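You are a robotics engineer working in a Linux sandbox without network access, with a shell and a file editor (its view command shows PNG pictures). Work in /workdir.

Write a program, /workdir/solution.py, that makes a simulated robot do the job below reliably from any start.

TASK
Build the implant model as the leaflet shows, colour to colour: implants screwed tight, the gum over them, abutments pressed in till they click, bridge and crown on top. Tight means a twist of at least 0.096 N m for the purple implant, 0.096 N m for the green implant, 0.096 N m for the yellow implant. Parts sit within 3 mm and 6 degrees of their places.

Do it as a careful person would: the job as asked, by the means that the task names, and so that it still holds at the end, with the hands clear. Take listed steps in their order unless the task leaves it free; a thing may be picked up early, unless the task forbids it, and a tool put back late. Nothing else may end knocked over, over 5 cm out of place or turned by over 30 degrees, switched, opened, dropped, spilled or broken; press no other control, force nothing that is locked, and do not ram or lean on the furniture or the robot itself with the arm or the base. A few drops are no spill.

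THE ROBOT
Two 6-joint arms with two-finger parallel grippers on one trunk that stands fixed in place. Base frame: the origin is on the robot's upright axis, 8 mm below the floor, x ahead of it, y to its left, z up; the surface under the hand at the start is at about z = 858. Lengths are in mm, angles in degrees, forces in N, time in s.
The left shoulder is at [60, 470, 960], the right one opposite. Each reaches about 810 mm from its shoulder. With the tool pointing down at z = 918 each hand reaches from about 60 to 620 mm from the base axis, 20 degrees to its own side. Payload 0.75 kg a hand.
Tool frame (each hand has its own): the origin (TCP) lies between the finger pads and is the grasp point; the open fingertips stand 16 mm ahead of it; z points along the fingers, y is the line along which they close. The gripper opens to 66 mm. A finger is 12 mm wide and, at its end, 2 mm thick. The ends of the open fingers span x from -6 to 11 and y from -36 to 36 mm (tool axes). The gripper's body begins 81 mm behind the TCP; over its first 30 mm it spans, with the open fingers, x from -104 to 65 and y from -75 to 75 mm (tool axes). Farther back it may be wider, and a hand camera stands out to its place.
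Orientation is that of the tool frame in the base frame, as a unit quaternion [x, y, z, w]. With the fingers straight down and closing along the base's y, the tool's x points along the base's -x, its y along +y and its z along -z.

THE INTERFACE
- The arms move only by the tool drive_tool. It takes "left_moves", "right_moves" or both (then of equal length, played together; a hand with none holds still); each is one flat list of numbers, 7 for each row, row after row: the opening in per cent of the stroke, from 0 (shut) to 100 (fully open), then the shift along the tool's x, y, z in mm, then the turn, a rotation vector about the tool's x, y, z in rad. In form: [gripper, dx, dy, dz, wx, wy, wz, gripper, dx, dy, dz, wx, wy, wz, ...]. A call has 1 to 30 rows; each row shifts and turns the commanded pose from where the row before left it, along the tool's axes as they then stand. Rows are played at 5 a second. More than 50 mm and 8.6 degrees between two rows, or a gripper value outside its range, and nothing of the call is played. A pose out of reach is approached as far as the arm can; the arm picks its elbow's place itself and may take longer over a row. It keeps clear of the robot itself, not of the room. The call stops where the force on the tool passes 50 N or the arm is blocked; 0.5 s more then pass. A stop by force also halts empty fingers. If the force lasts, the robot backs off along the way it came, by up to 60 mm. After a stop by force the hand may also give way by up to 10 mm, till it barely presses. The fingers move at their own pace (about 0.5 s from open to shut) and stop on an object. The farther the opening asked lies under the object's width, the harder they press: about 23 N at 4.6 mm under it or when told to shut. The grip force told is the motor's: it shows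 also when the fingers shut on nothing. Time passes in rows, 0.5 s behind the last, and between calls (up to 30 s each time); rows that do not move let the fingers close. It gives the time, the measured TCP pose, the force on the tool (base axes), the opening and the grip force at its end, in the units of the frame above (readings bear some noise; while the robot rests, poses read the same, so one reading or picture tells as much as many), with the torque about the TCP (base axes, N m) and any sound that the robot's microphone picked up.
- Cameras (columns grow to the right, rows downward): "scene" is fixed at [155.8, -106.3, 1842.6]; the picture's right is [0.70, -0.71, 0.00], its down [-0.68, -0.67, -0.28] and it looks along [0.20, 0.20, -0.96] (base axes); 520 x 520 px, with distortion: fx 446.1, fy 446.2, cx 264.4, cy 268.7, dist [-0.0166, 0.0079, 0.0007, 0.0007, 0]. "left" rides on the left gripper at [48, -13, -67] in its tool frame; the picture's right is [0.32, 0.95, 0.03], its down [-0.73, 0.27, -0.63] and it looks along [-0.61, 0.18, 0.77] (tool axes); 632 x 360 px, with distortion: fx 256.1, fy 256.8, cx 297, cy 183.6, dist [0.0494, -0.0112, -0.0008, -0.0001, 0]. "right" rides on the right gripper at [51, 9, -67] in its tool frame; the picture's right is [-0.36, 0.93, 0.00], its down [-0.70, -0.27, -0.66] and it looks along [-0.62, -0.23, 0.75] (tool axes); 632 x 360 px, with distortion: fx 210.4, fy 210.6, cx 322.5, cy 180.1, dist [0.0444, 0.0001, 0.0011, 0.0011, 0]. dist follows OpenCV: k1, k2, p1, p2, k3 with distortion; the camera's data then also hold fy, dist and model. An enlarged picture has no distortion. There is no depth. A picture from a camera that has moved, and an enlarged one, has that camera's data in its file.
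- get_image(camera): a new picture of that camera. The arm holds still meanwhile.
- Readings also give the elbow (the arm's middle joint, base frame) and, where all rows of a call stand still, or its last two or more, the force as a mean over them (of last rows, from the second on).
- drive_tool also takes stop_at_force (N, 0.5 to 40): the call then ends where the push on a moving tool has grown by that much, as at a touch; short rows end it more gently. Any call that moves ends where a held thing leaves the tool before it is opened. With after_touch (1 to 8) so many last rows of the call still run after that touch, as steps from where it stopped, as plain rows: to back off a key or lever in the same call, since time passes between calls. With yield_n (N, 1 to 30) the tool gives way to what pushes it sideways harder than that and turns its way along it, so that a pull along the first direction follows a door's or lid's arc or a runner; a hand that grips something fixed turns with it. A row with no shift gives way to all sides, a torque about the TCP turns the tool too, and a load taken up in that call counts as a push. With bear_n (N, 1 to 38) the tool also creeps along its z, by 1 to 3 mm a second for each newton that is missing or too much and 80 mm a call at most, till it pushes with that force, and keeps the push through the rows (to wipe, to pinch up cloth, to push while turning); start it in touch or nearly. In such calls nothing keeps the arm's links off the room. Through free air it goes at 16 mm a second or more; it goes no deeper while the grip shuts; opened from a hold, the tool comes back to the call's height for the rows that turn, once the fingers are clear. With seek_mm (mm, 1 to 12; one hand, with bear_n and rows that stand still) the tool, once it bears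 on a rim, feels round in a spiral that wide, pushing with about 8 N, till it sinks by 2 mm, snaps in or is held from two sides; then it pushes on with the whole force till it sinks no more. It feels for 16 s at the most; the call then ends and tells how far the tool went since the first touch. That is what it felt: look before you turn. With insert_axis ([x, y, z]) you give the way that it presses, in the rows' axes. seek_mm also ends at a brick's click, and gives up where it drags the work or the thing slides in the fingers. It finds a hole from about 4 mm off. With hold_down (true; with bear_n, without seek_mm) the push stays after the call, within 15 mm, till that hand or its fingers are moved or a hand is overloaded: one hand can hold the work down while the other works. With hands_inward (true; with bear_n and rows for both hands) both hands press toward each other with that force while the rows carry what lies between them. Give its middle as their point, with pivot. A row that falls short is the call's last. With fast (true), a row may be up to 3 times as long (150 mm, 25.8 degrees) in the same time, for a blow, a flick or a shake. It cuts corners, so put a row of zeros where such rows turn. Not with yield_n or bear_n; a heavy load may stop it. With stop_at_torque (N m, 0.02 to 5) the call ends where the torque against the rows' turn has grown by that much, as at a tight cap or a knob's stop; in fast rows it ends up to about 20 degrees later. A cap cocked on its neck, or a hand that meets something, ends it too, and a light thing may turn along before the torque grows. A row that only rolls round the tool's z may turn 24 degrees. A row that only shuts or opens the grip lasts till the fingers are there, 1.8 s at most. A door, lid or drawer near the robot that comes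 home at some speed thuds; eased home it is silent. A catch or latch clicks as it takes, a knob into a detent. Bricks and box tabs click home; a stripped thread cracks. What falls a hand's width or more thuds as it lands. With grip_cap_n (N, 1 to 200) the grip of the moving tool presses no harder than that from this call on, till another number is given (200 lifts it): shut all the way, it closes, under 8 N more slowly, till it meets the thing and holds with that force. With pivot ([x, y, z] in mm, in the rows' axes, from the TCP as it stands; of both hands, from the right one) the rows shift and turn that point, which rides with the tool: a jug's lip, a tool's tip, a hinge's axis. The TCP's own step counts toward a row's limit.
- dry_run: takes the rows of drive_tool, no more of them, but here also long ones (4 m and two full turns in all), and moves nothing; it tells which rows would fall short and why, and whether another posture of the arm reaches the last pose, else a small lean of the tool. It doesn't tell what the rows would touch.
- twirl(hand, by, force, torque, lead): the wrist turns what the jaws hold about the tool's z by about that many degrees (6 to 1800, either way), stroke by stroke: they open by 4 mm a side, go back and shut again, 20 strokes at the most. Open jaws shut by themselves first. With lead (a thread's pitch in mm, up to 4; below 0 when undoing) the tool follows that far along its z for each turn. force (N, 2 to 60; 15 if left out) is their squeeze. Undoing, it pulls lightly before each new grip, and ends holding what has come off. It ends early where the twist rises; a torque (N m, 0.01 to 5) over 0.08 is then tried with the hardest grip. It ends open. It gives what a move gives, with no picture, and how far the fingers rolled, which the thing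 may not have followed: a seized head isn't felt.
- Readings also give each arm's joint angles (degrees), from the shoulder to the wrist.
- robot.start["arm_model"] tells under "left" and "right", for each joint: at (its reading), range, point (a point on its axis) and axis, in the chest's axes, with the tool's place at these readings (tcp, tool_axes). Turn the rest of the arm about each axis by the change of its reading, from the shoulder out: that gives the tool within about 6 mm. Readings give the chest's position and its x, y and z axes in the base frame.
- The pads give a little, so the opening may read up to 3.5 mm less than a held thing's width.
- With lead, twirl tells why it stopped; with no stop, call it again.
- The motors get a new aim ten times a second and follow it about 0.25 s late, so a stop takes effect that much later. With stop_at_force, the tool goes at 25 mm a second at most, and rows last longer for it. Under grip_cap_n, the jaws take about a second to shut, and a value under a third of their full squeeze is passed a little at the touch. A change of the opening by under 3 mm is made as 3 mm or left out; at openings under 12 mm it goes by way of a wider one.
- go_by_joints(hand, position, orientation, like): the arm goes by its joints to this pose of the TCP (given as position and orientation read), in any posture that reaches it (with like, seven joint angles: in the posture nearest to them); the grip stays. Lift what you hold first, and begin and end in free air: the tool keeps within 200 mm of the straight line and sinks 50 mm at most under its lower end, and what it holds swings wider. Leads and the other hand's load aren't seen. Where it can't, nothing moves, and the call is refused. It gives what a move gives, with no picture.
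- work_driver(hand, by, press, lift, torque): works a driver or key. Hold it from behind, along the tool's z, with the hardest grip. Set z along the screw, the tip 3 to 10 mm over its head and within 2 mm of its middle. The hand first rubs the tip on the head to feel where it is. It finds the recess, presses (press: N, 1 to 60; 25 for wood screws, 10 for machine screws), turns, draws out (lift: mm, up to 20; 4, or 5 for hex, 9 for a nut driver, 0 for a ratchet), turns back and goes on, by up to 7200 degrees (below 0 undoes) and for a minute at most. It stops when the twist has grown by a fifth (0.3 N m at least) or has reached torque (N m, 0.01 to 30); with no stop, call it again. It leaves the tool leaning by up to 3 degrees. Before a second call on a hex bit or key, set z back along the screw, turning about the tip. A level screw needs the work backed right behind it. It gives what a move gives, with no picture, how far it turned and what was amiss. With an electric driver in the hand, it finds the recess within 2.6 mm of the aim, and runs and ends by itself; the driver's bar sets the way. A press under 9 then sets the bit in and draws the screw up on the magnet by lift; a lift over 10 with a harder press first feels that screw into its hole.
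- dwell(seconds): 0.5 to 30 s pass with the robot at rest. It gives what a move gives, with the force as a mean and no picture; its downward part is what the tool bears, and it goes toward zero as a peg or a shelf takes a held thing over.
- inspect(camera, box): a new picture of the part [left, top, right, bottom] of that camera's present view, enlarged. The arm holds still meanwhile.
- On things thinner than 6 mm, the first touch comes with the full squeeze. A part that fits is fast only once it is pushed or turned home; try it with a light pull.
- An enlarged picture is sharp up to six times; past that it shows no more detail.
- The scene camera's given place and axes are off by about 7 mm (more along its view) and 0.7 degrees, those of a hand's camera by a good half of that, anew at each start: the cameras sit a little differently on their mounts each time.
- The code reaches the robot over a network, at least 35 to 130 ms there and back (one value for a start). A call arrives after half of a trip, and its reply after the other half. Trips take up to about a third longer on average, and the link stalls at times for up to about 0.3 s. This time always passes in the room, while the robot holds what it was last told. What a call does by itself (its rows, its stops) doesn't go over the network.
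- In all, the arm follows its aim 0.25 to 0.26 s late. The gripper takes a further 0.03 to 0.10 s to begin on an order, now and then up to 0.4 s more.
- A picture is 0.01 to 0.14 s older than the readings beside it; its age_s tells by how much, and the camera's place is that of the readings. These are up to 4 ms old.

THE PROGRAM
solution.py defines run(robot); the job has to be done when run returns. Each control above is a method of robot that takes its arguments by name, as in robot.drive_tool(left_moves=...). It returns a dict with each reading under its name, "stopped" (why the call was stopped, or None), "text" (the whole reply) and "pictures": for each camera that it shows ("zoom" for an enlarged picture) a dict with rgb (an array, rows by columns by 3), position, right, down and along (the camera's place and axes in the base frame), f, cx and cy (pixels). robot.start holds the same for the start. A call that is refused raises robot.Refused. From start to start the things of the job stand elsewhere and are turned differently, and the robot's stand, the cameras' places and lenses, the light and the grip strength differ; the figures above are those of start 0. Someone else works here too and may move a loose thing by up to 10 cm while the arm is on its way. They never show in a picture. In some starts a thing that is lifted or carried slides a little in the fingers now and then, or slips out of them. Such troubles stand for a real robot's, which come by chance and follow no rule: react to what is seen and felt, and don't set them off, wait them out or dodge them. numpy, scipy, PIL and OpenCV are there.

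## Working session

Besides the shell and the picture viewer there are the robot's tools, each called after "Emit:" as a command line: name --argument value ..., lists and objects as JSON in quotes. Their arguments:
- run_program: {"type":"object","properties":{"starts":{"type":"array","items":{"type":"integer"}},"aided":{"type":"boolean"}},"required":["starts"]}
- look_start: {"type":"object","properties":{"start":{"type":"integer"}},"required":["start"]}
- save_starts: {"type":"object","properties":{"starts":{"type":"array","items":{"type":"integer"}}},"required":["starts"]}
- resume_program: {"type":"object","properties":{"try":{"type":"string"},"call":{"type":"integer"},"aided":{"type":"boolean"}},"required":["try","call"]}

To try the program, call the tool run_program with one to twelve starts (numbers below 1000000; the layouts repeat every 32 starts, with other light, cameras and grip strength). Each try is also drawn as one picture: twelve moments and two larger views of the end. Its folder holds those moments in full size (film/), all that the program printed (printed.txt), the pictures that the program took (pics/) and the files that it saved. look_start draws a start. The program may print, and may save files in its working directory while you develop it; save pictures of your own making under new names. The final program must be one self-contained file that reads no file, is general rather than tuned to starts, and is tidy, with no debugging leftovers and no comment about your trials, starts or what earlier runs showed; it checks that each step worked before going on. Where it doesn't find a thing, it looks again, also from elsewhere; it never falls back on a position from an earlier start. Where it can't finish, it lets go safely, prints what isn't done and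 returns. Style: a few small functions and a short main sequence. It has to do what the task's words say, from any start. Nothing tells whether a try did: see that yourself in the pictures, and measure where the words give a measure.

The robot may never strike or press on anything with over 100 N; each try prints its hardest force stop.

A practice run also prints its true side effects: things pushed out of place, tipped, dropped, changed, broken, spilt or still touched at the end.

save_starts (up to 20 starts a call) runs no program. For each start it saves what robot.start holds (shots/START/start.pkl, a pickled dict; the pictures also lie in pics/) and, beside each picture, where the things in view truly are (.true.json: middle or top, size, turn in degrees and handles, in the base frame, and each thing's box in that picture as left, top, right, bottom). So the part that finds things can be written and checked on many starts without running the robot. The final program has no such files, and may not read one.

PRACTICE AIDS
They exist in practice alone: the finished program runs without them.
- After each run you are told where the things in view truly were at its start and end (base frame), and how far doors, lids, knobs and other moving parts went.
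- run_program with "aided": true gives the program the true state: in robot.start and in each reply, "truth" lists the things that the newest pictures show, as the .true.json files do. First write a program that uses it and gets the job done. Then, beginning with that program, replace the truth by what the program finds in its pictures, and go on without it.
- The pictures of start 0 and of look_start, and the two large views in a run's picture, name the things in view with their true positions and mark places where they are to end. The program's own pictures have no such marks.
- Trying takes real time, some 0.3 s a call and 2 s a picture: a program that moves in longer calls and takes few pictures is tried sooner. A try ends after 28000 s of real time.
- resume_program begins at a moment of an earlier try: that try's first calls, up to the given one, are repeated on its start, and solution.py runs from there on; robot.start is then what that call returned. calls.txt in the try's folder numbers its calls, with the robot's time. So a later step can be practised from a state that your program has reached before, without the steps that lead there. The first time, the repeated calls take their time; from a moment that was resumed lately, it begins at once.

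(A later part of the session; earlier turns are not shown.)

```bash
cd /workdir && cut -c1-230 runs/013_start10/out.txt
```

```text
[8 7s] travel(left [-44.5  39.   34.2 -25.1 113.8 -18.8]) -> True
[10 10s] travel(left [-73.8  50.9  29.3  24.3 105.8 -97.1]) -> True
[12 13s] travel(left [ -60.7   18.6   72.     5.5   69.  -158.5]) -> True
[14 15s] travel(left [ -49.8    3.6  111.   -29.1   27.9 -126.1]) -> True
[16 17s] travel(left [ -20.4   16.7   96.6  -61.1   67.4 -127.9]) -> True
[18 21s] travel(left [-35.4 -13.  139.6 -93.5  39.1  -0.6]) -> True
[20 25s] travel(left [-30.7  16.5  90.8 -36.5  71.8 100.3]) -> True
[22 28s] travel(left [-43.9  -9.6 123.1 -23.9  26.5 143.1]) -> True
[24 30s] travel(left [-53.8  23.5  62.8   0.7  79.3 156.3]) -> True
[26 32s] travel(left [-77.3  12.9 104.6  57.7  50.2 109.6]) -> True
[28 35s] travel(left [-91.4  37.4  66.1  61.4  95.  110.1]) -> True
[30 38s] travel(left [-78.3 -11.7 140.9 111.   25.3 134.6]) -> True
[32 44s] travel(left [-85 -12 100   0  92   0]) -> True
[33 47s] travel(right [ 86.8  23.2  98.1 -69.7  66.4 -44.7]) -> True
[35 50s] travel(right [  52.9   -8.9  122.6    0.9   18.1 -121.4]) -> True
[37 52s] travel(right [  53.    15.6   80.2    6.2   56.3 -158.6]) -> True
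[39 54s] travel(right [  86.2   41.2   57.9  -55.2   84.9 -138.9]) -> True
[41 58s] travel(right [ 47.9  46.1  30.3  15.  106.3 -70.1]) -> True
[43 62s] travel(right [ 37.7  -3.7 126.6  77.1  45.1 -12. ]) -> True
[45 65s] travel(right [ 56.5  -2.9 133.6 152.5  18.3 -12.9]) -> True
[47 69s] travel(right [42.8 38.8 54.  38.2 83.  92. ]) -> True
[49 71s] travel(right [ 37.3  12.6  88.1  47.5  59.6 102.5]) -> True
[51 73s] travel(right [ 70.1  27.   61.3 -16.   71.3 154.2]) -> True
[53 76s] travel(right [ 79.3  -9.2 125.6 -46.5  23.5 121. ]) -> True
[56 85s] travel(right [  81.3   -2.5  131.6 -103.9   25.1 -158.7]) -> True
[58 92s] travel(right [ 85 -12 100   0  92   0]) -> True
  = jaw [359.9  36.9 858.4] t0.0/0 h-92.8 | err [0. 0. 0.] true [360.0, 35.0, 884.0] 0 -93.0
  = leaflet [622.8 208.8 860.5] t0.3/18 h-90.3 | err [ 12.  -16.   -4.5] true [612.0, 223.0, 986.0] 0 -90.0
  = gum [ 388.8 -238.8  858.6] t0.4/78 h-12.5 | err [-1.   1.3 -0. ] true [390.0, -242.0, 864.0] 0 -13.0
  = bridge [339.8 283.  858.5] t0.1/50 h177.9 | err [-1.1 -0.9  0.6] true [341.0, 282.0, 872.0] 0 178.0
  = crown [430.9 348.4 858.5] t0.4/-94 h-156.5 | err [-2.  -1.6  1. ] true [433.0, 348.0, 872.0] 0 22.0
  = tall stand [387.1 205.5 858.9] t0.3/173 h-175.2 | err [-0.9 -0.5  0.4] true [388.0, 204.0, 874.0] 0 -85.0
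  = low stand [ 441.9 -151.7  858.8] t0.3/-172 h160.0 | err [-1.   1.4  0.6] true [443.0, -155.0, 866.0] 0 -110.0
  = first lamp None
  = second lamp None
  = yellow implant [338.4 321.8 864.1] t78.7/119 h111.9 | err [-0.6 -1.1  0.4] true [329.0, 339.0, 866.0] 79 6.0
  = yellow abutment [ 482.2 -237.7  863.8] t62.4/132 h153.8 | err [-0.2 -0.1 -2.3] true [474.0, -230.0, 871.0] 180 -97.0
  = purple implant [458.8 312.2 865.7] t81.7/-72 h-60.7 | err [-1.5 -1.6 -0.1] true [467.0, 292.0, 867.0] 81 51.0
  = purple abutment [ 381.8 -198.2  871.2] t102.1/10 h-169.2 | err [-1.3  1.2  1.4] true [397.0, -199.0, 865.0] 103 139.0
  = green implant [431.7  70.5 866.2] t82.8/28 h73.8 | err [-0.7 -0.7  0.1] true [451.0, 79.0, 867.0] 83 -89.0
  = green abutment [ 521.4 -144.3  871.4] t103.6/132 h-29.6 | err [-1.9  1.1  1.2] true [514.0, -137.0, 865.0] 103 39.0
SNAPSHOT 80
[80 92s] fetch(yellow implant [362.9  97.3 905.4] t0.0/0 h-92.8)
 [80 92s] plan_move(yellow implant [362.9  97.3 905.4] t0.0/0 h-92.8) -> ((-0.68 left [318.2 357.8 873.4] t138.8/-61 h-60.6 37.02 23.02 [338.4 321.8 864.1] t78.7/119 h111.9) (-2.06 left [363.8  97.8 947.7] t142.5/-150 h30.0 31.02 
 [81 104s] travel(left [  0.7 -13.5 150.2 -63.6  40.2 -69. ]) -> True
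 [82 104s] glimpse(left yellow implant) -> True
 [82 104s] plan_move(yellow implant [362.9  97.3 905.4] t0.0/0 h-92.8) -> ((-0.69 left [318.7 357.8 872.8] t138.6/-60 h-60.4 37.02 23.02 [339.  321.9 863.7] t78.9/120 h116.2) (-2.06 left [363.8  97.8 947.7] t142.5/-150 h30.0 31.02
 [82 104s] take_up(yellow implant (-0.69 left [318.7 357.8 872.8] t138.6/-60 h-60.4 37.02 23.02 [339.  321.9 863.7] t78.9/120 h116.2))
  [84 108s] settle(left [325.2 357.9 894.9] t136.0/-56 h-64.4 (1.00 1.00 4 2 2 2)) -> True
  [85 110s] settle(left [318.7 357.8 872.8] t138.6/-60 h-60.4 (1.50 1.50 1.20 3 3 3)) -> True
  [88 113s] glimpse(left yellow implant) -> True
  take_up -> True
 fetch -> (-2.06 left [363.8  97.8 947.7] t142.5/-150 h30.0 31.02 23.02 [362.9  97.3 905.4] t0.0/0 h-92.8)
held 88 tool [328.2 355.7 912.7] t134.2/-54 h-69.0 w 22.8 F [5.2, -1.5, -7.6] part [-282.5  -23.7   49.6] t83.4/-145 h162.0
grasp [25.9 -1.6 33.1] t142.2/175 h-179.3
[90 123s] travel(left [-37.   29.3  70.4 -35.3  90.4 118.3]) -> True
[91 123s] glimpse(left yellow implant) -> True
grasp [25.8 -1.5 33.1] t142.4/176 h-173.7
[359.9  36.9 858.4] t0.0/0 h-92.8
[92 123s] glimpse(left jaw) -> True
[359.8  36.5 858.4] t0.4/-16 h-92.6
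[96 128s] settle(left [362.7  96.9 960. ] t142.4/-146 h27.5 (0.60 0.60 2 1.20 1.20 4) [25.8 -1.5 33.1]) -> True
pre 96 tool [363.1  97.2 959.2] t142.3/-146 h28.2 w 22.8 F [-1.0, 1.4, -3.2] part [-60.4   0.7  58.7] t0.6/-127 h-61.8
dip 97 tool [363.   97.9 953.1] t142.2/-147 h28.7 w 22.8 F [-6.3, 4.1, 1.2] part [-61.5   0.3  52.6] t0.2/23 h-62.0
dip 98 tool [362.7  97.5 946.8] t141.9/-148 h29.1 w 22.8 F [-7.3, 4.4, 1.6] part [-61.5  -0.4  46.4] t0.9/48 h-62.1
dip 99 tool [362.9  97.4 942.7] t141.9/-148 h29.3 w 22.8 F [-3.7, 2.7, 2.2] part [-61.5  -0.4  42.3] t1.2/47 h-62.1
dip 100 tool [363.1  97.2 936.6] t141.8/-149 h29.0 w 22.8 F [-1.8, 1.6, 4.3] part [-61.4  -0.2  36.2] t1.4/47 h-62.6
dip 101 tool [363.1  97.1 936.6] t141.7/-149 h29.0 w 22.8 F [-5.0, 5.4, 7.0] part [-61.2  -0.2  36.2] t1.4/50 h-62.5
dip 102 tool [363.1  97.1 936.6] t141.7/-149 h29.0 w 22.8 F [-4.9, 5.2, 8.1] part [-61.2  -0.2  36.2] t1.4/50 h-62.5
[103 136s] glimpse(left yellow implant) -> True
in 103 tool [363.1  97.1 936.6] t141.7/-149 h29.0 w 22.8 F [-4.9, 5.2, 8.1] part [-60.8   0.7  36.1] t0.3/-84 h-62.8
[106 140s] glimpse(left yellow implant) -> True
released [-60.6   0.2  36. ] t0.4/-89 h-62.0
  = jaw [359.8  36.5 858.4] t0.4/-16 h-92.6 | err [0. 0. 0.] true [361.0, 35.0, 884.0] 0 -93.0
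  = yellow implant [363.   97.  894.4] t0.1/-124 h-154.7 | err [ 0.  -0.5 -0.2] true [364.0, 96.0, 914.0] 0 56.0
SNAPSHOT 106
[106 140s] fetch(purple implant [361.   56.6 905.4] t0.4/-16 h-92.6)
 [106 140s] plan_move(purple implant [361.   56.6 905.4] t0.4/-16 h-92.6) -> ((-0.19 left [469.6 279.6 877.6] t158.3/108 h-71.8 37.02 23.02 [458.8 312.2 865.7] t81.7/-72 h-60.7) (-2.93 left [354.3  56.6 941.1] t120.4/-1 h-0.8 31.0
 [108 150s] travel(left [ -31.1   34.3   72.7   14.    89.9 -141.4]) -> True
 [109 150s] glimpse(left purple implant) -> True
 [109 150s] plan_move(purple implant [361.   56.6 905.4] t0.4/-16 h-92.6) -> ((-0.17 left [470.4 279.6 878. ] t159.2/108 h-71.9 37.02 23.02 [459.8 311.9 865.6] t80.8/-72 h-94.4) (-2.93 left [354.3  56.6 941.1] t120.4/-1 h-0.8 31.0
 [109 150s] take_up(purple implant (-0.17 left [470.4 279.6 878. ] t159.2/108 h-71.9 37.02 23.02 [459.8 311.9 865.6] t80.8/-72 h-94.4))
  [111 153s] settle(left [473.6 277.7 902. ] t161.4/102 h-71.2 (1.00 1.00 4 2 2 2)) -> True
  [113 156s] settle(left [470.4 279.6 878. ] t159.2/108 h-71.9 (1.50 1.50 1.20 3 3 3)) -> True
  [116 160s] glimpse(left purple implant) -> True
  take_up -> True
 fetch -> (-2.93 left [354.3  56.6 941.1] t120.4/-1 h-0.8 31.02 23.02 [361.   56.6 905.4] t0.4/-16 h-92.6)
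held 116 tool [474.6 277.6 923.2] t162.6/96 h-70.7 w 22.1 F [7.7, -4.9, -4.5] part [-277.1   92.2   50.9] t76.0/21 h32.0
grasp [-27.3   0.3  23.1] t120.7/-1 h2.4
[118 170s] travel(left [-73.3  20.9  98.1  69.9  60.8  68.3]) -> True
[119 170s] glimpse(left purple implant) -> True
grasp [-27.3   0.3  23.1] t120.7/-1 h0.9
[359.8  36.5 858.4] t0.4/-16 h-92.6
[120 170s] glimpse(left jaw) -> True
[360.6  37.1 858.4] t0.3/-162 h-92.8
[124 176s] settle(left [355.4  56.7 953. ] t120.2/-1 h-1.0 (0.60 0.60 2 1.20 1.20 4) [-27.3   0.3  23.1]) -> True
pre 124 tool [354.8  57.1 953.1] t120.2/-1 h-1.8 w 22.1 F [3.2, -7.0, -6.2] part [-19.8  -0.3  59.4] t0.8/-162 h91.1
dip 125 tool [355.   57.7 945.3] t120.5/-0 h-2.6 w 22.1 F [-0.2, 2.4, 3.4] part [-20.8  -0.3  51.6] t0.2/178 h91.3
dip 126 tool [354.8  57.6 941. ] t120.5/-0 h-2.9 w 22.1 F [1.7, -0.5, 3.3] part [-20.9  -0.5  47.3] t0.1/17 h91.5
dip 127 tool [355.   57.6 935.4] t120.6/0 h-3.1 w 22.1 F [0.5, 1.8, 4.2] part [-21.   -0.4  41.7] t0.3/17 h91.7
dip 128 tool [354.8  57.1 929.5] t120.6/0 h-2.9 w 22.4 F [2.7, -2.0, 3.9] part [-20.6  -0.7  35.8] t0.4/20 h91.9
dip 129 tool [355.1  57.1 929.5] t120.2/0 h-3.0 w 22.1 F [-3.7, 8.4, 9.3] part [-20.6  -0.2  35.9] t0.5/-28 h91.9
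dip 130 tool [355.1  57.1 929.3] t119.9/1 h-3.1 w 22.4 F [-3.9, 7.4, 9.9] part [-20.7   0.   35.7] t0.7/-47 h92.0
[131 184s] glimpse(left purple implant) -> True
in 131 tool [355.1  57.1 929.3] t119.9/1 h-3.1 w 22.4 F [-3.9, 7.4, 9.9] part [-20.6  -0.1  35.8] t0.6/-58 h91.4
[134 187s] glimpse(left purple implant) -> True
released [-13.6  -1.7  11.1] t80.3/89 h129.6
  = jaw [360.6  37.1 858.4] t0.3/-162 h-92.8 | err [0. 0. 0.] true [360.0, 36.0, 884.0] 0 -93.0
  = purple implant [359.5  50.7 869.5] t80.1/-4 h36.4 | err [ 18.7  -7.6 -42.5] true [361.0, 56.0, 914.0] 0 167.0
SNAPSHOT 134
[134 187s] fetch(green implant [357.4 -23.4 905.3] t0.3/-162 h-92.8)
 [134 187s] plan_move(green implant [357.4 -23.4 905.3] t0.3/-162 h-92.8) -> ((-0.09 left [461.4  86.1 877.4] t164.7/-152 h27.6 37.02 23.02 [431.7  70.5 866.2] t82.8/28 h73.8) (-3.32 left [361.8 -18.4 940. ] t112.7/-132 h-132.4 31
 [135 194s] travel(left [-38.7  52.6  37.6 -14.   95.9 113. ]) -> True
 [136 194s] glimpse(left green implant) -> True
 [136 194s] plan_move(green implant [357.4 -23.4 905.3] t0.3/-162 h-92.8) -> ((-0.09 left [462.   85.4 877.6] t164.7/-152 h27.8 37.02 23.02 [432.3  69.7 866.4] t82.8/28 h54.2) (-3.32 left [361.8 -18.4 940. ] t112.7/-132 h-132.4 31
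 [136 194s] take_up(green implant (-0.09 left [462.   85.4 877.6] t164.7/-152 h27.8 37.02 23.02 [432.3  69.7 866.4] t82.8/28 h54.2))
  [138 198s] settle(left [464.4  83.5 901.5] t165.6/-143 h27.2 (1.00 1.00 4 2 2 2)) -> True
  [140 202s] settle(left [462.   85.4 877.6] t164.7/-152 h27.8 (1.50 1.50 1.20 3 3 3)) -> True
  [143 205s] glimpse(left green implant) -> True
  take_up -> True
 fetch -> (-3.32 left [361.8 -18.4 940. ] t112.7/-132 h-132.4 31.02 23.02 [357.4 -23.4 905.3] t0.3/-162 h-92.8)
held 143 tool [465.8  82.8 924.6] t166.2/-137 h26.4 w 22.4 F [24.2, -19.0, 2.0] part [-33.7  74.3  52.8] t80.5/120 h145.2
grasp [-29.6  -0.3  20.4] t113.0/0 h-19.8
[145 213s] travel(left [-39.6  45.9  58.3 -67.1  85.4 -73. ]) -> True
[146 213s] glimpse(left green implant) -> True
grasp [-29.7  -0.3  20.4] t112.9/1 h-27.9
[360.6  37.1 858.4] t0.3/-162 h-92.8
[147 213s] glimpse(left jaw) -> True
[359.7  36.8 859.4] t0.2/-134 h-92.5
[149 216s] settle(left [361.9 -18.6 953.9] t113.1/-132 h-132.8 (0.60 0.60 2 1.20 1.20 4) [-29.7  -0.3  20.4]) -> True
pre 149 tool [362.1 -18.5 953.5] t113.4/-132 h-133.6 w 22.4 F [18.5, -14.5, -2.9] part [60.7  0.9 58.9] t1.1/-114 h-28.2
dip 150 tool [361.6 -17.3 945.2] t113.7/-133 h-132.2 w 22.4 F [-11.1, 9.3, 1.1] part [59.1  0.2 50.6] t0.7/-69 h-28.4
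dip 151 tool [361.  -17.6 943.5] t113.7/-133 h-132.3 w 22.4 F [-1.4, 0.1, 5.0] part [59.4 -0.4 48.9] t0.7/-69 h-28.5
dip 152 tool [360.8 -17.6 939.5] t113.7/-132 h-133.5 w 22.4 F [-6.9, 4.2, 4.4] part [59.6 -0.4 44.9] t1.1/-95 h-28.5
dip 153 tool [360.7 -17.4 936.1] t113.7/-132 h-134.2 w 22.4 F [7.6, -8.0, 4.0] part [59.7 -0.3 41.5] t1.4/-105 h-28.3
dip 154 tool [360.9 -17.3 933.3] t113.9/-132 h-134.7 w 22.4 F [5.0, -4.2, 4.6] part [59.6  0.  38.7] t1.7/-102 h-28.3
dip 155 tool [360.2 -17.5 930.1] t113.9/-132 h-133.8 w 22.4 F [4.3, -5.2, 3.9] part [59.6 -0.8 35.4] t1.4/-97 h-28.0
[156 224s] glimpse(left green implant) -> True
in 156 tool [360.2 -17.5 930.1] t113.9/-132 h-133.8 w 22.4 F [4.3, -5.2, 3.9] part [59.6 -1.7 35.3] t0.4/113 h-26.1
[159 227s] glimpse(left green implant) -> True
released [58.2 -0.1 35.4] t3.5/-84 h-28.1
  = jaw [359.7  36.8 859.4] t0.2/-134 h-92.5 | err [0. 0. 0.] true [358.0, 38.0, 884.0] 0 -93.0
  = green implant [357.  -21.4 894.6] t3.7/-174 h-120.6 | err [-0.9  2.7 -1. ] true [355.0, -23.0, 914.0] 0 58.0
SNAPSHOT 159
[160 232s] travel(left [-85 -12 100   0  92   0]) -> True
227.57246661186218
```

```bash
cd /workdir && ls src exp dev && wc -l src/*.py
```

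```text
dev:
__pycache__
ba.py
ba_finger.py
ba_finger2.py
ba_imp.py
ba_jaw.py
ba_leaf.py
ba_parts.py
ba_tooth.py
core.py
data.py
errfit.py
hooks.py
jawfit.py
kin.py
plot.py

exp:
imp.py
prep.py

src:
10_geometry.py
20_shapes.py
30_vision.py
40_things.py
50_arm.py
60_bench.py
70_plan.py
80_handle.py
   72 src/10_geometry.py
   76 src/20_shapes.py
  253 src/30_vision.py
  124 src/40_things.py
  213 src/50_arm.py
  231 src/60_bench.py
  118 src/70_plan.py
   96 src/80_handle.py
 1183 total
```

```bash
cd /workdir && cat src/10_geometry.py src/20_shapes.py src/30_vision.py
```

```text
"""Builds the dental implant model: implants, gum, abutments, bridge and crown."""
import collections
import functools
import itertools

import cv2
import numpy as np
from scipy.optimize import least_squares
from scipy.spatial import ConvexHull
from scipy.spatial.transform import Rotation

# ---------------------------------------------------------------- geometry

X, Y, Z = np.eye(3)
inv = np.linalg.inv
norm = np.linalg.norm


def unit(v):
    return v / max(norm(v), 1e-9)


def turn(axis, degrees=1.0):
    return Rotation.from_rotvec(np.multiply.outer(np.radians(degrees), axis)).as_matrix()


def pose(rotation=np.eye(3), position=(0, 0, 0)):
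    out = np.zeros(np.shape(rotation)[:-2] + (4, 4))
    out[..., :3, :3], out[..., :3, 3], out[..., 3, 3] = rotation, position, 1
    return out


def apply(frame, points):
    return np.asarray(points) @ frame[:3, :3].T + frame[:3, 3]


def shifted(frame, by):
    return pose(position=by) @ frame


def backed(tool, by):
    return tool @ pose(position=-by * Z)


def gap(a, b):
    """Shift (mm) and rotation vector (degrees) that lead from pose a to pose b."""
    spin = Rotation.from_matrix(b[:3, :3] @ a[:3, :3].T).as_rotvec(degrees=True)
    return np.r_[b[:3, 3] - a[:3, 3], spin]


def moved(frame, step):
    return pose(turn(step[3:]) @ frame[:3, :3], frame[:3, 3] + step[:3])


def angle(a, b):
    return np.degrees(np.arccos(np.clip(unit(a) @ unit(b), -1, 1)))


def heading(v):
    return np.degrees(np.arctan2(v[1], v[0]))


def wrap(degrees):
    return (degrees + 180) % 360 - 180


def swing(a, b):
    """The smallest rotation that takes direction a to direction b."""
    axis = np.cross(a, b)
    return turn(unit(axis) if norm(axis) > 1e-9 else unit(np.cross(a, [.6, .8, 0])), angle(a, b))


# ---------------------------------------------------------------- shapes

AMPLE = 25.0


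class Piece:
    """A convex solid, or a level patch (sign -1: a hole), of one colour."""

    def __init__(self, corners, colour=None, sign=1):
        self.corners, self.colour, self.sign = np.asarray(corners, float), colour, sign
        self.solid = np.ptp(self.corners[:, 2]) > 1e-6
        self.half = np.ptp(self.corners, axis=0) / 2
        self.middle = self.corners.min(0) + self.half
        self.radius = norm(self.corners - self.middle, axis=1).max()
        if self.solid:
            self.planes = np.unique(ConvexHull(self.corners).equations.round(4), axis=0)

    def faces(self, eye):
        return self.solid or unit(eye - self.middle)[2] > .12

    def room(self, points, radii):
        """The gaps between balls and the solid; wide ones are given roughly."""
        gaps = norm(np.maximum(abs(points - self.middle) - self.half, 0), axis=1) - radii
        near = np.flatnonzero(gaps < AMPLE)
        for some in np.array_split(near, len(near) // 4000 + 1):
            exact = (points[some] @ self.planes[:, :3].T + self.planes[:, 3]).max(axis=1)
            gaps[some] = np.where(exact > 0, np.maximum(exact - radii[some], gaps[some]), exact - radii[some])
        return gaps

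    def crossed(self, eye, points, beyond):
        """Whether the sight lines from the eye, up to `beyond` mm past the points, go through the solid."""
        out = np.zeros(len(points), bool)
        length = norm(points - eye, axis=1)
        rays = (points - eye) / length[:, None]
        near = norm(self.middle - eye) ** 2 - (rays @ (self.middle - eye)) ** 2 < self.radius ** 2
        if self.solid and near.any():
            rate = rays[near] @ self.planes[:, :3].T + 1e-12
            at = -(self.planes[:, :3] @ eye + self.planes[:, 3]) / rate
            enter, leave = np.where(rate < 0, at, 0).max(1), np.where(rate > 0, at, 1e6).min(1)
            out[near] = enter < np.minimum(leave, (length + beyond)[near])
        return out


class Shape:
    def __init__(self, model, scale=1.0):
        self.pieces = pieces = [Piece(np.multiply(corners, scale), *rest) for corners, *rest in model]
        self.corners = np.vstack([p.corners for p in pieces])
        self.index = np.split(np.arange(len(self.corners)), np.cumsum([len(p.corners) for p in pieces])[:-1])
        self.half = np.ptp(self.corners, axis=0) / 2
        self.middle = self.corners.min(0) + self.half
        self.radius = norm(self.corners - self.middle, axis=1).max()

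    def between(self, pairs):
        a, b = self.corners[pairs[:, 0].astype(int)], self.corners[pairs[:, 1].astype(int)]
        return a + (b - a) * pairs[:, 2:3]

    def room(self, place, points, radii):
        points, gaps = apply(inv(place), points), np.full(len(points), AMPLE)
        near = (abs(points - self.middle) - self.half).max(1) - radii < AMPLE
        if near.any():
            gaps[near] = np.min([p.room(points[near], radii[near]) for p in self.pieces if p.solid], axis=0)
        return np.minimum(gaps, AMPLE)


def lathe(profile, x=0.0, y=0.0, sides=40):
    a = np.linspace(0, 2 * np.pi, sides, endpoint=False)
    return np.vstack([np.c_[x + r * np.cos(a), y + r * np.sin(a), np.full(sides, z)] for r, z in profile])


def block(half_x, half_y, low, high, bevel=0.0):
    half = np.array([half_x, half_y, (high - low) / 2])
    signs = np.array(list(itertools.product((-1, 1), repeat=3)))
    ways = [unit(np.array(v, float)) for v in itertools.product((0, 1), repeat=3) if any(v)] if bevel else [Z]
    return np.vstack([signs * (half - bevel + bevel * way) for way in ways]) + Z * (low + high) / 2


# ---------------------------------------------------------------- pictures

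LOOKS_LIKE = {"ivory": "bone", "yellow": "wood"}


class View:
    """An undistorted picture with the pose of its camera."""

    def __init__(self, picture, camera, white):
        self.camera, self.eye = camera, camera[:3, 3]
        self.f, self.centre = picture["f"], np.array([picture["cx"], picture["cy"]])
        self.rgb = picture["rgb"].astype(np.float32) / np.float32(white)
        self.size = np.array(self.rgb.shape[1::-1])
        self.maps, self.rests, self.blockers = {}, {}, []

    def behind(self, blockers):
        """Tells the view which other shapes stand where."""
        self.blockers, self.rests = blockers, {}
        return self

    def local(self, points):
        return (np.asarray(points) - self.eye) @ self.camera[:3, :3]

    def project(self, points):
        p = self.local(points)
        return self.centre + self.f * p[..., :2] / np.maximum(p[..., 2:], 5)

    def ray(self, pixel):
        return self.camera[:3, :3] @ np.r_[(pixel - self.centre) / self.f, 1]

    def on_level(self, pixel, z):
        ray = self.ray(pixel)
        return self.eye + ray * (z - self.eye[2]) / min(ray[2], -1e-3)

    def holds(self, pixels, margin=0):
        return np.all((pixels >= margin) & (pixels < self.size - 1 - margin), axis=-1)

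    def map(self, colour):
        if colour not in self.maps:
            self.maps[colour] = colour_map(self.rgb, colour)
        return self.maps[colour]

    def paint(self, canvas, points, value, scale=1.0, shift=0):
        if self.local(points)[:, 2].min() > 12:
            pixels = np.clip(self.project(points) * scale + shift, -4e3, 4e3)
            cv2.fillConvexPoly(canvas, cv2.convexHull(np.int32(pixels.round())), value)

    def unexplained(self, colour):
        """The colour map without what the other known things account for."""
        if colour not in self.rests:
            known = np.zeros(self.size[::-1], np.uint8)
            for shape, place in self.blockers:
                for piece in shape.pieces:
                    if piece.sign > 0 and piece.colour in (colour, "paper", LOOKS_LIKE.get(colour, colour)):
                        self.paint(known, apply(place, piece.corners), 1)
            self.rests[colour] = self.map(colour) * (1 - cv2.dilate(known, np.ones((5, 5), np.uint8)))
        return self.rests[colour]


class Camera:
    """The scene camera, or the one that rides on an arm."""

    def __init__(self, robot, name, arm=None):
        self.robot, self.name, self.arm = robot, name, arm
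        self.whole = picture = robot.start["pictures"][name]
        axes = Rotation.from_matrix(np.transpose([picture[k] for k in ("right", "down", "along")])).as_matrix()
        self.mount = inv(self.carrier()) @ pose(axes, picture["position"])
        self.whites = []

    def carrier(self):
        return self.arm.tool if self.arm else np.eye(4)

    def look(self, points=None, margin=0.0, balance=False):
        """An enlarged picture of these points; with `balance`, it also serves to learn the colour cast."""
        whole = View(self.whole, self.carrier() @ self.mount, 1)
        middle, half = whole.size / 2, whole.size / 2
        if points is not None:
            pixels = np.clip(whole.project(points), 0, whole.size)
            extra = 2 * margin * whole.f / max(whole.local(points)[:, 2].mean(), 40)
            half = half * np.clip(max((np.ptp(pixels, axis=0) + extra) / whole.size), 1 / 6, 1)
            middle = np.clip((pixels.min(0) + pixels.max(0)) / 2, half, whole.size - half)
        box = [int(round(v)) for v in (*(middle - half), *(middle + half))]
        picture = self.robot.inspect(camera=self.name, box=box)["pictures"]["zoom"]
        if balance or not self.whites:
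            self.whites.append(colour_cast(picture["rgb"]))
        return View(picture, whole.camera, np.median(self.whites, axis=0))


def colour_cast(rgb):
    """The hue of the bright, nearly grey pixels, which are mostly the table."""
    rgb = rgb[::3, ::3].reshape(-1, 3) + 1.0
    grey = (rgb.min(1) > .45 * np.percentile(rgb[:, 1], 90)) & (np.ptp(rgb, axis=1) < .2 * rgb.max(1))
    rgb = np.vstack([rgb[grey & (rgb.max(1) < 250)], np.ones(3)])
    return np.median(rgb / rgb.mean(1, keepdims=True), axis=0)


def colour_map(rgb, colour):
    """How much each pixel is of that colour, from 0 to 1."""
    r, g, b = cv2.split(cv2.GaussianBlur(rgb, (0, 0), 1.2 if colour in ("ivory", "paper") else .8))
    warm, red = (np.minimum(r, g) - b) / (g + 15), (r - g) / (r + 15)
    light = np.maximum(np.maximum(r, g), b) / np.percentile(g[::4, ::4], 85)

    def band(v, a, b, c=8, d=9):
        return np.clip(np.minimum((v - a) / (b - a), (d - v) / (d - c)), 0, 1)

    if colour == "green":
        return band((g - np.maximum(r, b)) / (g + 15), .03, .4)
    if colour == "purple":
        return band((b - g) / (b + 15), .1, .55)
    if colour == "yellow":
        return band(warm - .6 * np.maximum(red - .22, 0) + 2 * np.clip(.1 - red, 0, .1) * (g > 200), .25, .7)
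    if colour == "pink":
        out = band((r - np.maximum(g, b)) / (r + 15) - np.maximum(warm, 0), .04, .24)
    elif colour == "dark":
        out = band(-light, -.7, -.3) * band(-abs(warm) - abs(red), -.6, -.35)
    elif colour == "wood":
        out = band(warm, .08, .22, .52, .66) * band(red, .1, .19)
    elif colour == "bone":
        out = band(warm, .04, .16, .4, .55) * band(red, -.1, -.02, .15, .22)
    elif colour == "ivory":
        out = band(warm + red / 2, .015, .1, .2, .27) * band(red, -.12, -.06, .11, .2) * band(light, .22, .4)
    else:
        out = band(warm + red / 2, .005, .055, .2, .27) * band(light, .25, .5)
    return cv2.morphologyEx(out, cv2.MORPH_OPEN, np.ones((3, 3), np.uint8))


def sample(image, pixels):
    pixels = pixels.astype(np.float32)
    return cv2.remap(image, pixels[..., 0], pixels[..., 1], cv2.INTER_LINEAR, borderMode=cv2.BORDER_REPLICATE)


def outline(shape, place, view):
    """Points on the visible colour edges of a shape: corner pairs, weights, picture normals and colours."""
    corners = apply(place, shape.corners)
    pixels, depth = view.project(corners), view.local(corners)[:, 2]
    eye = apply(inv(place), view.eye)
    found = [np.zeros((0, 6))]
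    for k, piece in enumerate(shape.pieces):
        index = shape.index[k][depth[shape.index[k]] > 12]
        if piece.colour is None or len(index) < len(piece.corners) or not piece.faces(eye):
            continue
        a = index[cv2.convexHull(pixels[index].astype(np.float32), returnPoints=False)[:, 0]]
        b = np.roll(a, -1)
        side = pixels[b] - pixels[a]
        length = norm(side, axis=1) + 1e-9
        ends = np.cumsum(length)
        along = np.arange(1, ends[-1], np.clip(ends[-1] / 60, 3, 12))
        i = np.searchsorted(ends, along)
        normal = piece.sign * side[i, ::-1] * [1, -1] / length[i, None]
        found.append(np.c_[a[i], b[i], 1 - (ends[i] - along) / length[i], normal, np.full(len(i), k)])
    found = np.vstack(found)
    found = found[view.holds(view.project(apply(place, shape.between(found))), 4)]
    points, owner = shape.between(found), found[:, 5].astype(int)
    hidden = np.zeros(len(found), bool)
    for k, piece in enumerate(shape.pieces):
        alike = np.array([p.colour == piece.colour and p.sign > 0 and p.solid for p in shape.pieces])[owner]
        hidden |= piece.crossed(eye, points, np.where(alike, 1e3, -1.0)) & (owner != k)
    for other, at in view.blockers:
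        into = inv(at) @ place
        start, ends = apply(into, eye), apply(into, points)
        sight = unit(apply(into, shape.middle) - start)
        if norm(np.cross(other.middle - start, sight)) < other.radius + shape.radius:
            for piece in other.pieces:
                hidden |= piece.crossed(start, ends, -1.0)
    return found[~hidden]


def find_edges(shape, place, view, reach):
    """For each outline point: where the picture has that edge, within `reach` pixels, and how clear it is."""
    found = outline(shape, place, view)
    pixels, normal = view.project(apply(place, shape.between(found))), found[:, 3:5]
    if not len(found):
        return found, pixels, np.zeros(0)
    steps = np.arange(-int(reach) - 3, int(reach) + 4)
    lines = pixels[:, None] + steps[:, None] * normal[:, None]
    colours = np.array([p.colour for p in shape.pieces])[found[:, 5].astype(int)]
    profile = np.zeros(lines.shape[:2])
    for colour in set(colours):
        profile[colours == colour] = sample(view.map(colour), lines[colours == colour])
    drop = sum(profile[:, 3 - k:len(steps) - 3 - k] - profile[:, 3 + k:len(steps) - 3 + k] for k in (1, 2, 3)) / 3
    best = np.argmax(drop * (1 - .4 * (steps[3:-3] / reach) ** 2), axis=1)
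    clear = np.clip((drop[np.arange(len(best)), best] - .08) / .15, 0, 1)
    pixels = pixels + steps[3:-3][best, None] * normal
    fine = np.arange(-3, 3.1, .5)
    rgb = sample(view.rgb, pixels[:, None] + fine[:, None] * normal[:, None])
    contrast = rgb[:, -2:].mean(1) - rgb[:, :2].mean(1)
    slope = np.maximum(np.einsum("ijk,ik->ij", np.diff(rgb, axis=1), contrast), 0) ** 2 + 1e-6
    return found, pixels + (slope @ (fine[1:] - .25) / slope.sum(1))[:, None] * normal, clear


def fit(shape, start, views, slack, reach=6.0):
    """Moves a shape until its outline lies on the edges in the views.

    slack: how far (mm, degrees) it is expected to be off on each axis. Returns its pose and the share of
    the outline that was matched."""
    place, stiff = start, np.diag(1 / np.square(np.asarray(slack, float)))
    for stage in (1, 1, .5, .25, .12, 0):
        edges = []
        for view in views:
            zoom = view.f / max(norm(apply(place, shape.middle) - view.eye), 30)
            pixels = np.clip(stage * reach * zoom, 3, 60)
            found, seen, clear = find_edges(shape, place, view, pixels)
            edges.append((view, shape.between(found), found[:, 3:5], seen, clear, pixels, zoom))
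        for _ in range(3):
            matrix, pull, matched = stiff.copy(), stiff @ gap(place, start), []
            for view, points, normal, seen, clear, pixels, zoom in edges:
                world = apply(place, points)
                p = view.local(world)
                miss = np.sum(normal * (seen - view.project(world)), axis=1)
                slope = np.c_[normal, -np.sum(normal * p[:, :2], axis=1) / p[:, 2]] * view.f / p[:, 2:]
                slope = slope @ view.camera[:3, :3].T
                slope = np.c_[slope, np.radians(np.cross(world - place[:3, 3], slope))]
                weight = .25 * clear / (1 + (2.5 * miss / pixels) ** 2) ** 2
                matrix += slope.T @ (slope * weight[:, None])
                pull += slope.T @ (miss * weight)
                matched.append(clear / (1 + (miss / (1 + .15 * zoom)) ** 4))
            place = moved(place, np.linalg.solve(matrix, pull))
    matched = np.concatenate(matched)
    return place, matched.sum() / max(len(matched), 25)


def overlay(shape, place, view, reach):
    """Slides a shape across the view, by up to `reach` mm, to where its colours match best; and how well."""
    middle = apply(place, shape.middle)
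    depth = max(view.local(middle)[2], 30)
    step = max(view.f / depth * shape.radius / 30, 1)
    margin = int(reach * view.f / depth / step) + 1
    size = np.maximum(view.size / step, 2).astype(int)
    pieces = [p for p in shape.pieces if p.colour and p.sign > 0]
    match = 0
    for colour in {p.colour for p in pieces}:
        mask = np.zeros(size[::-1] + 2 * margin, np.float32)
        for piece in pieces:
            if piece.colour == colour:
                view.paint(mask, apply(place, piece.corners), 1, size / view.size, margin)
        mask -= cv2.GaussianBlur(mask, (0, 0), 5)
        seen = cv2.resize(view.unexplained(colour), size, interpolation=cv2.INTER_AREA)
        match = match + cv2.matchTemplate(mask, seen, cv2.TM_CCORR) / (abs(mask).sum() / 2 + 1)
    _, best, _, corner = cv2.minMaxLoc(match)
    slide = (margin - np.array(corner)) * view.size / size
    return shifted(place, view.on_level(view.project(middle) + slide, middle[2]) - middle), best


def blobs(view, colour, level, areas):
    """Middle and heading, on a level, of each patch of that colour with an area (mm^2) in the range."""
    count, labels, stats, centres = cv2.connectedComponentsWithStats(np.uint8(view.unexplained(colour) > .5))
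    for k in range(1, count):
        middle = view.on_level(centres[k], level)
        if areas[0] < stats[k, 4] * (view.local(middle)[2] / view.f) ** 2 < areas[1] and stats[k, 4] > 9:
            way = np.linalg.eigh(np.cov(np.nonzero(labels == k)[::-1]))[1][:, 1]
            yield middle, heading(view.on_level(centres[k] + way, level) - middle)
```

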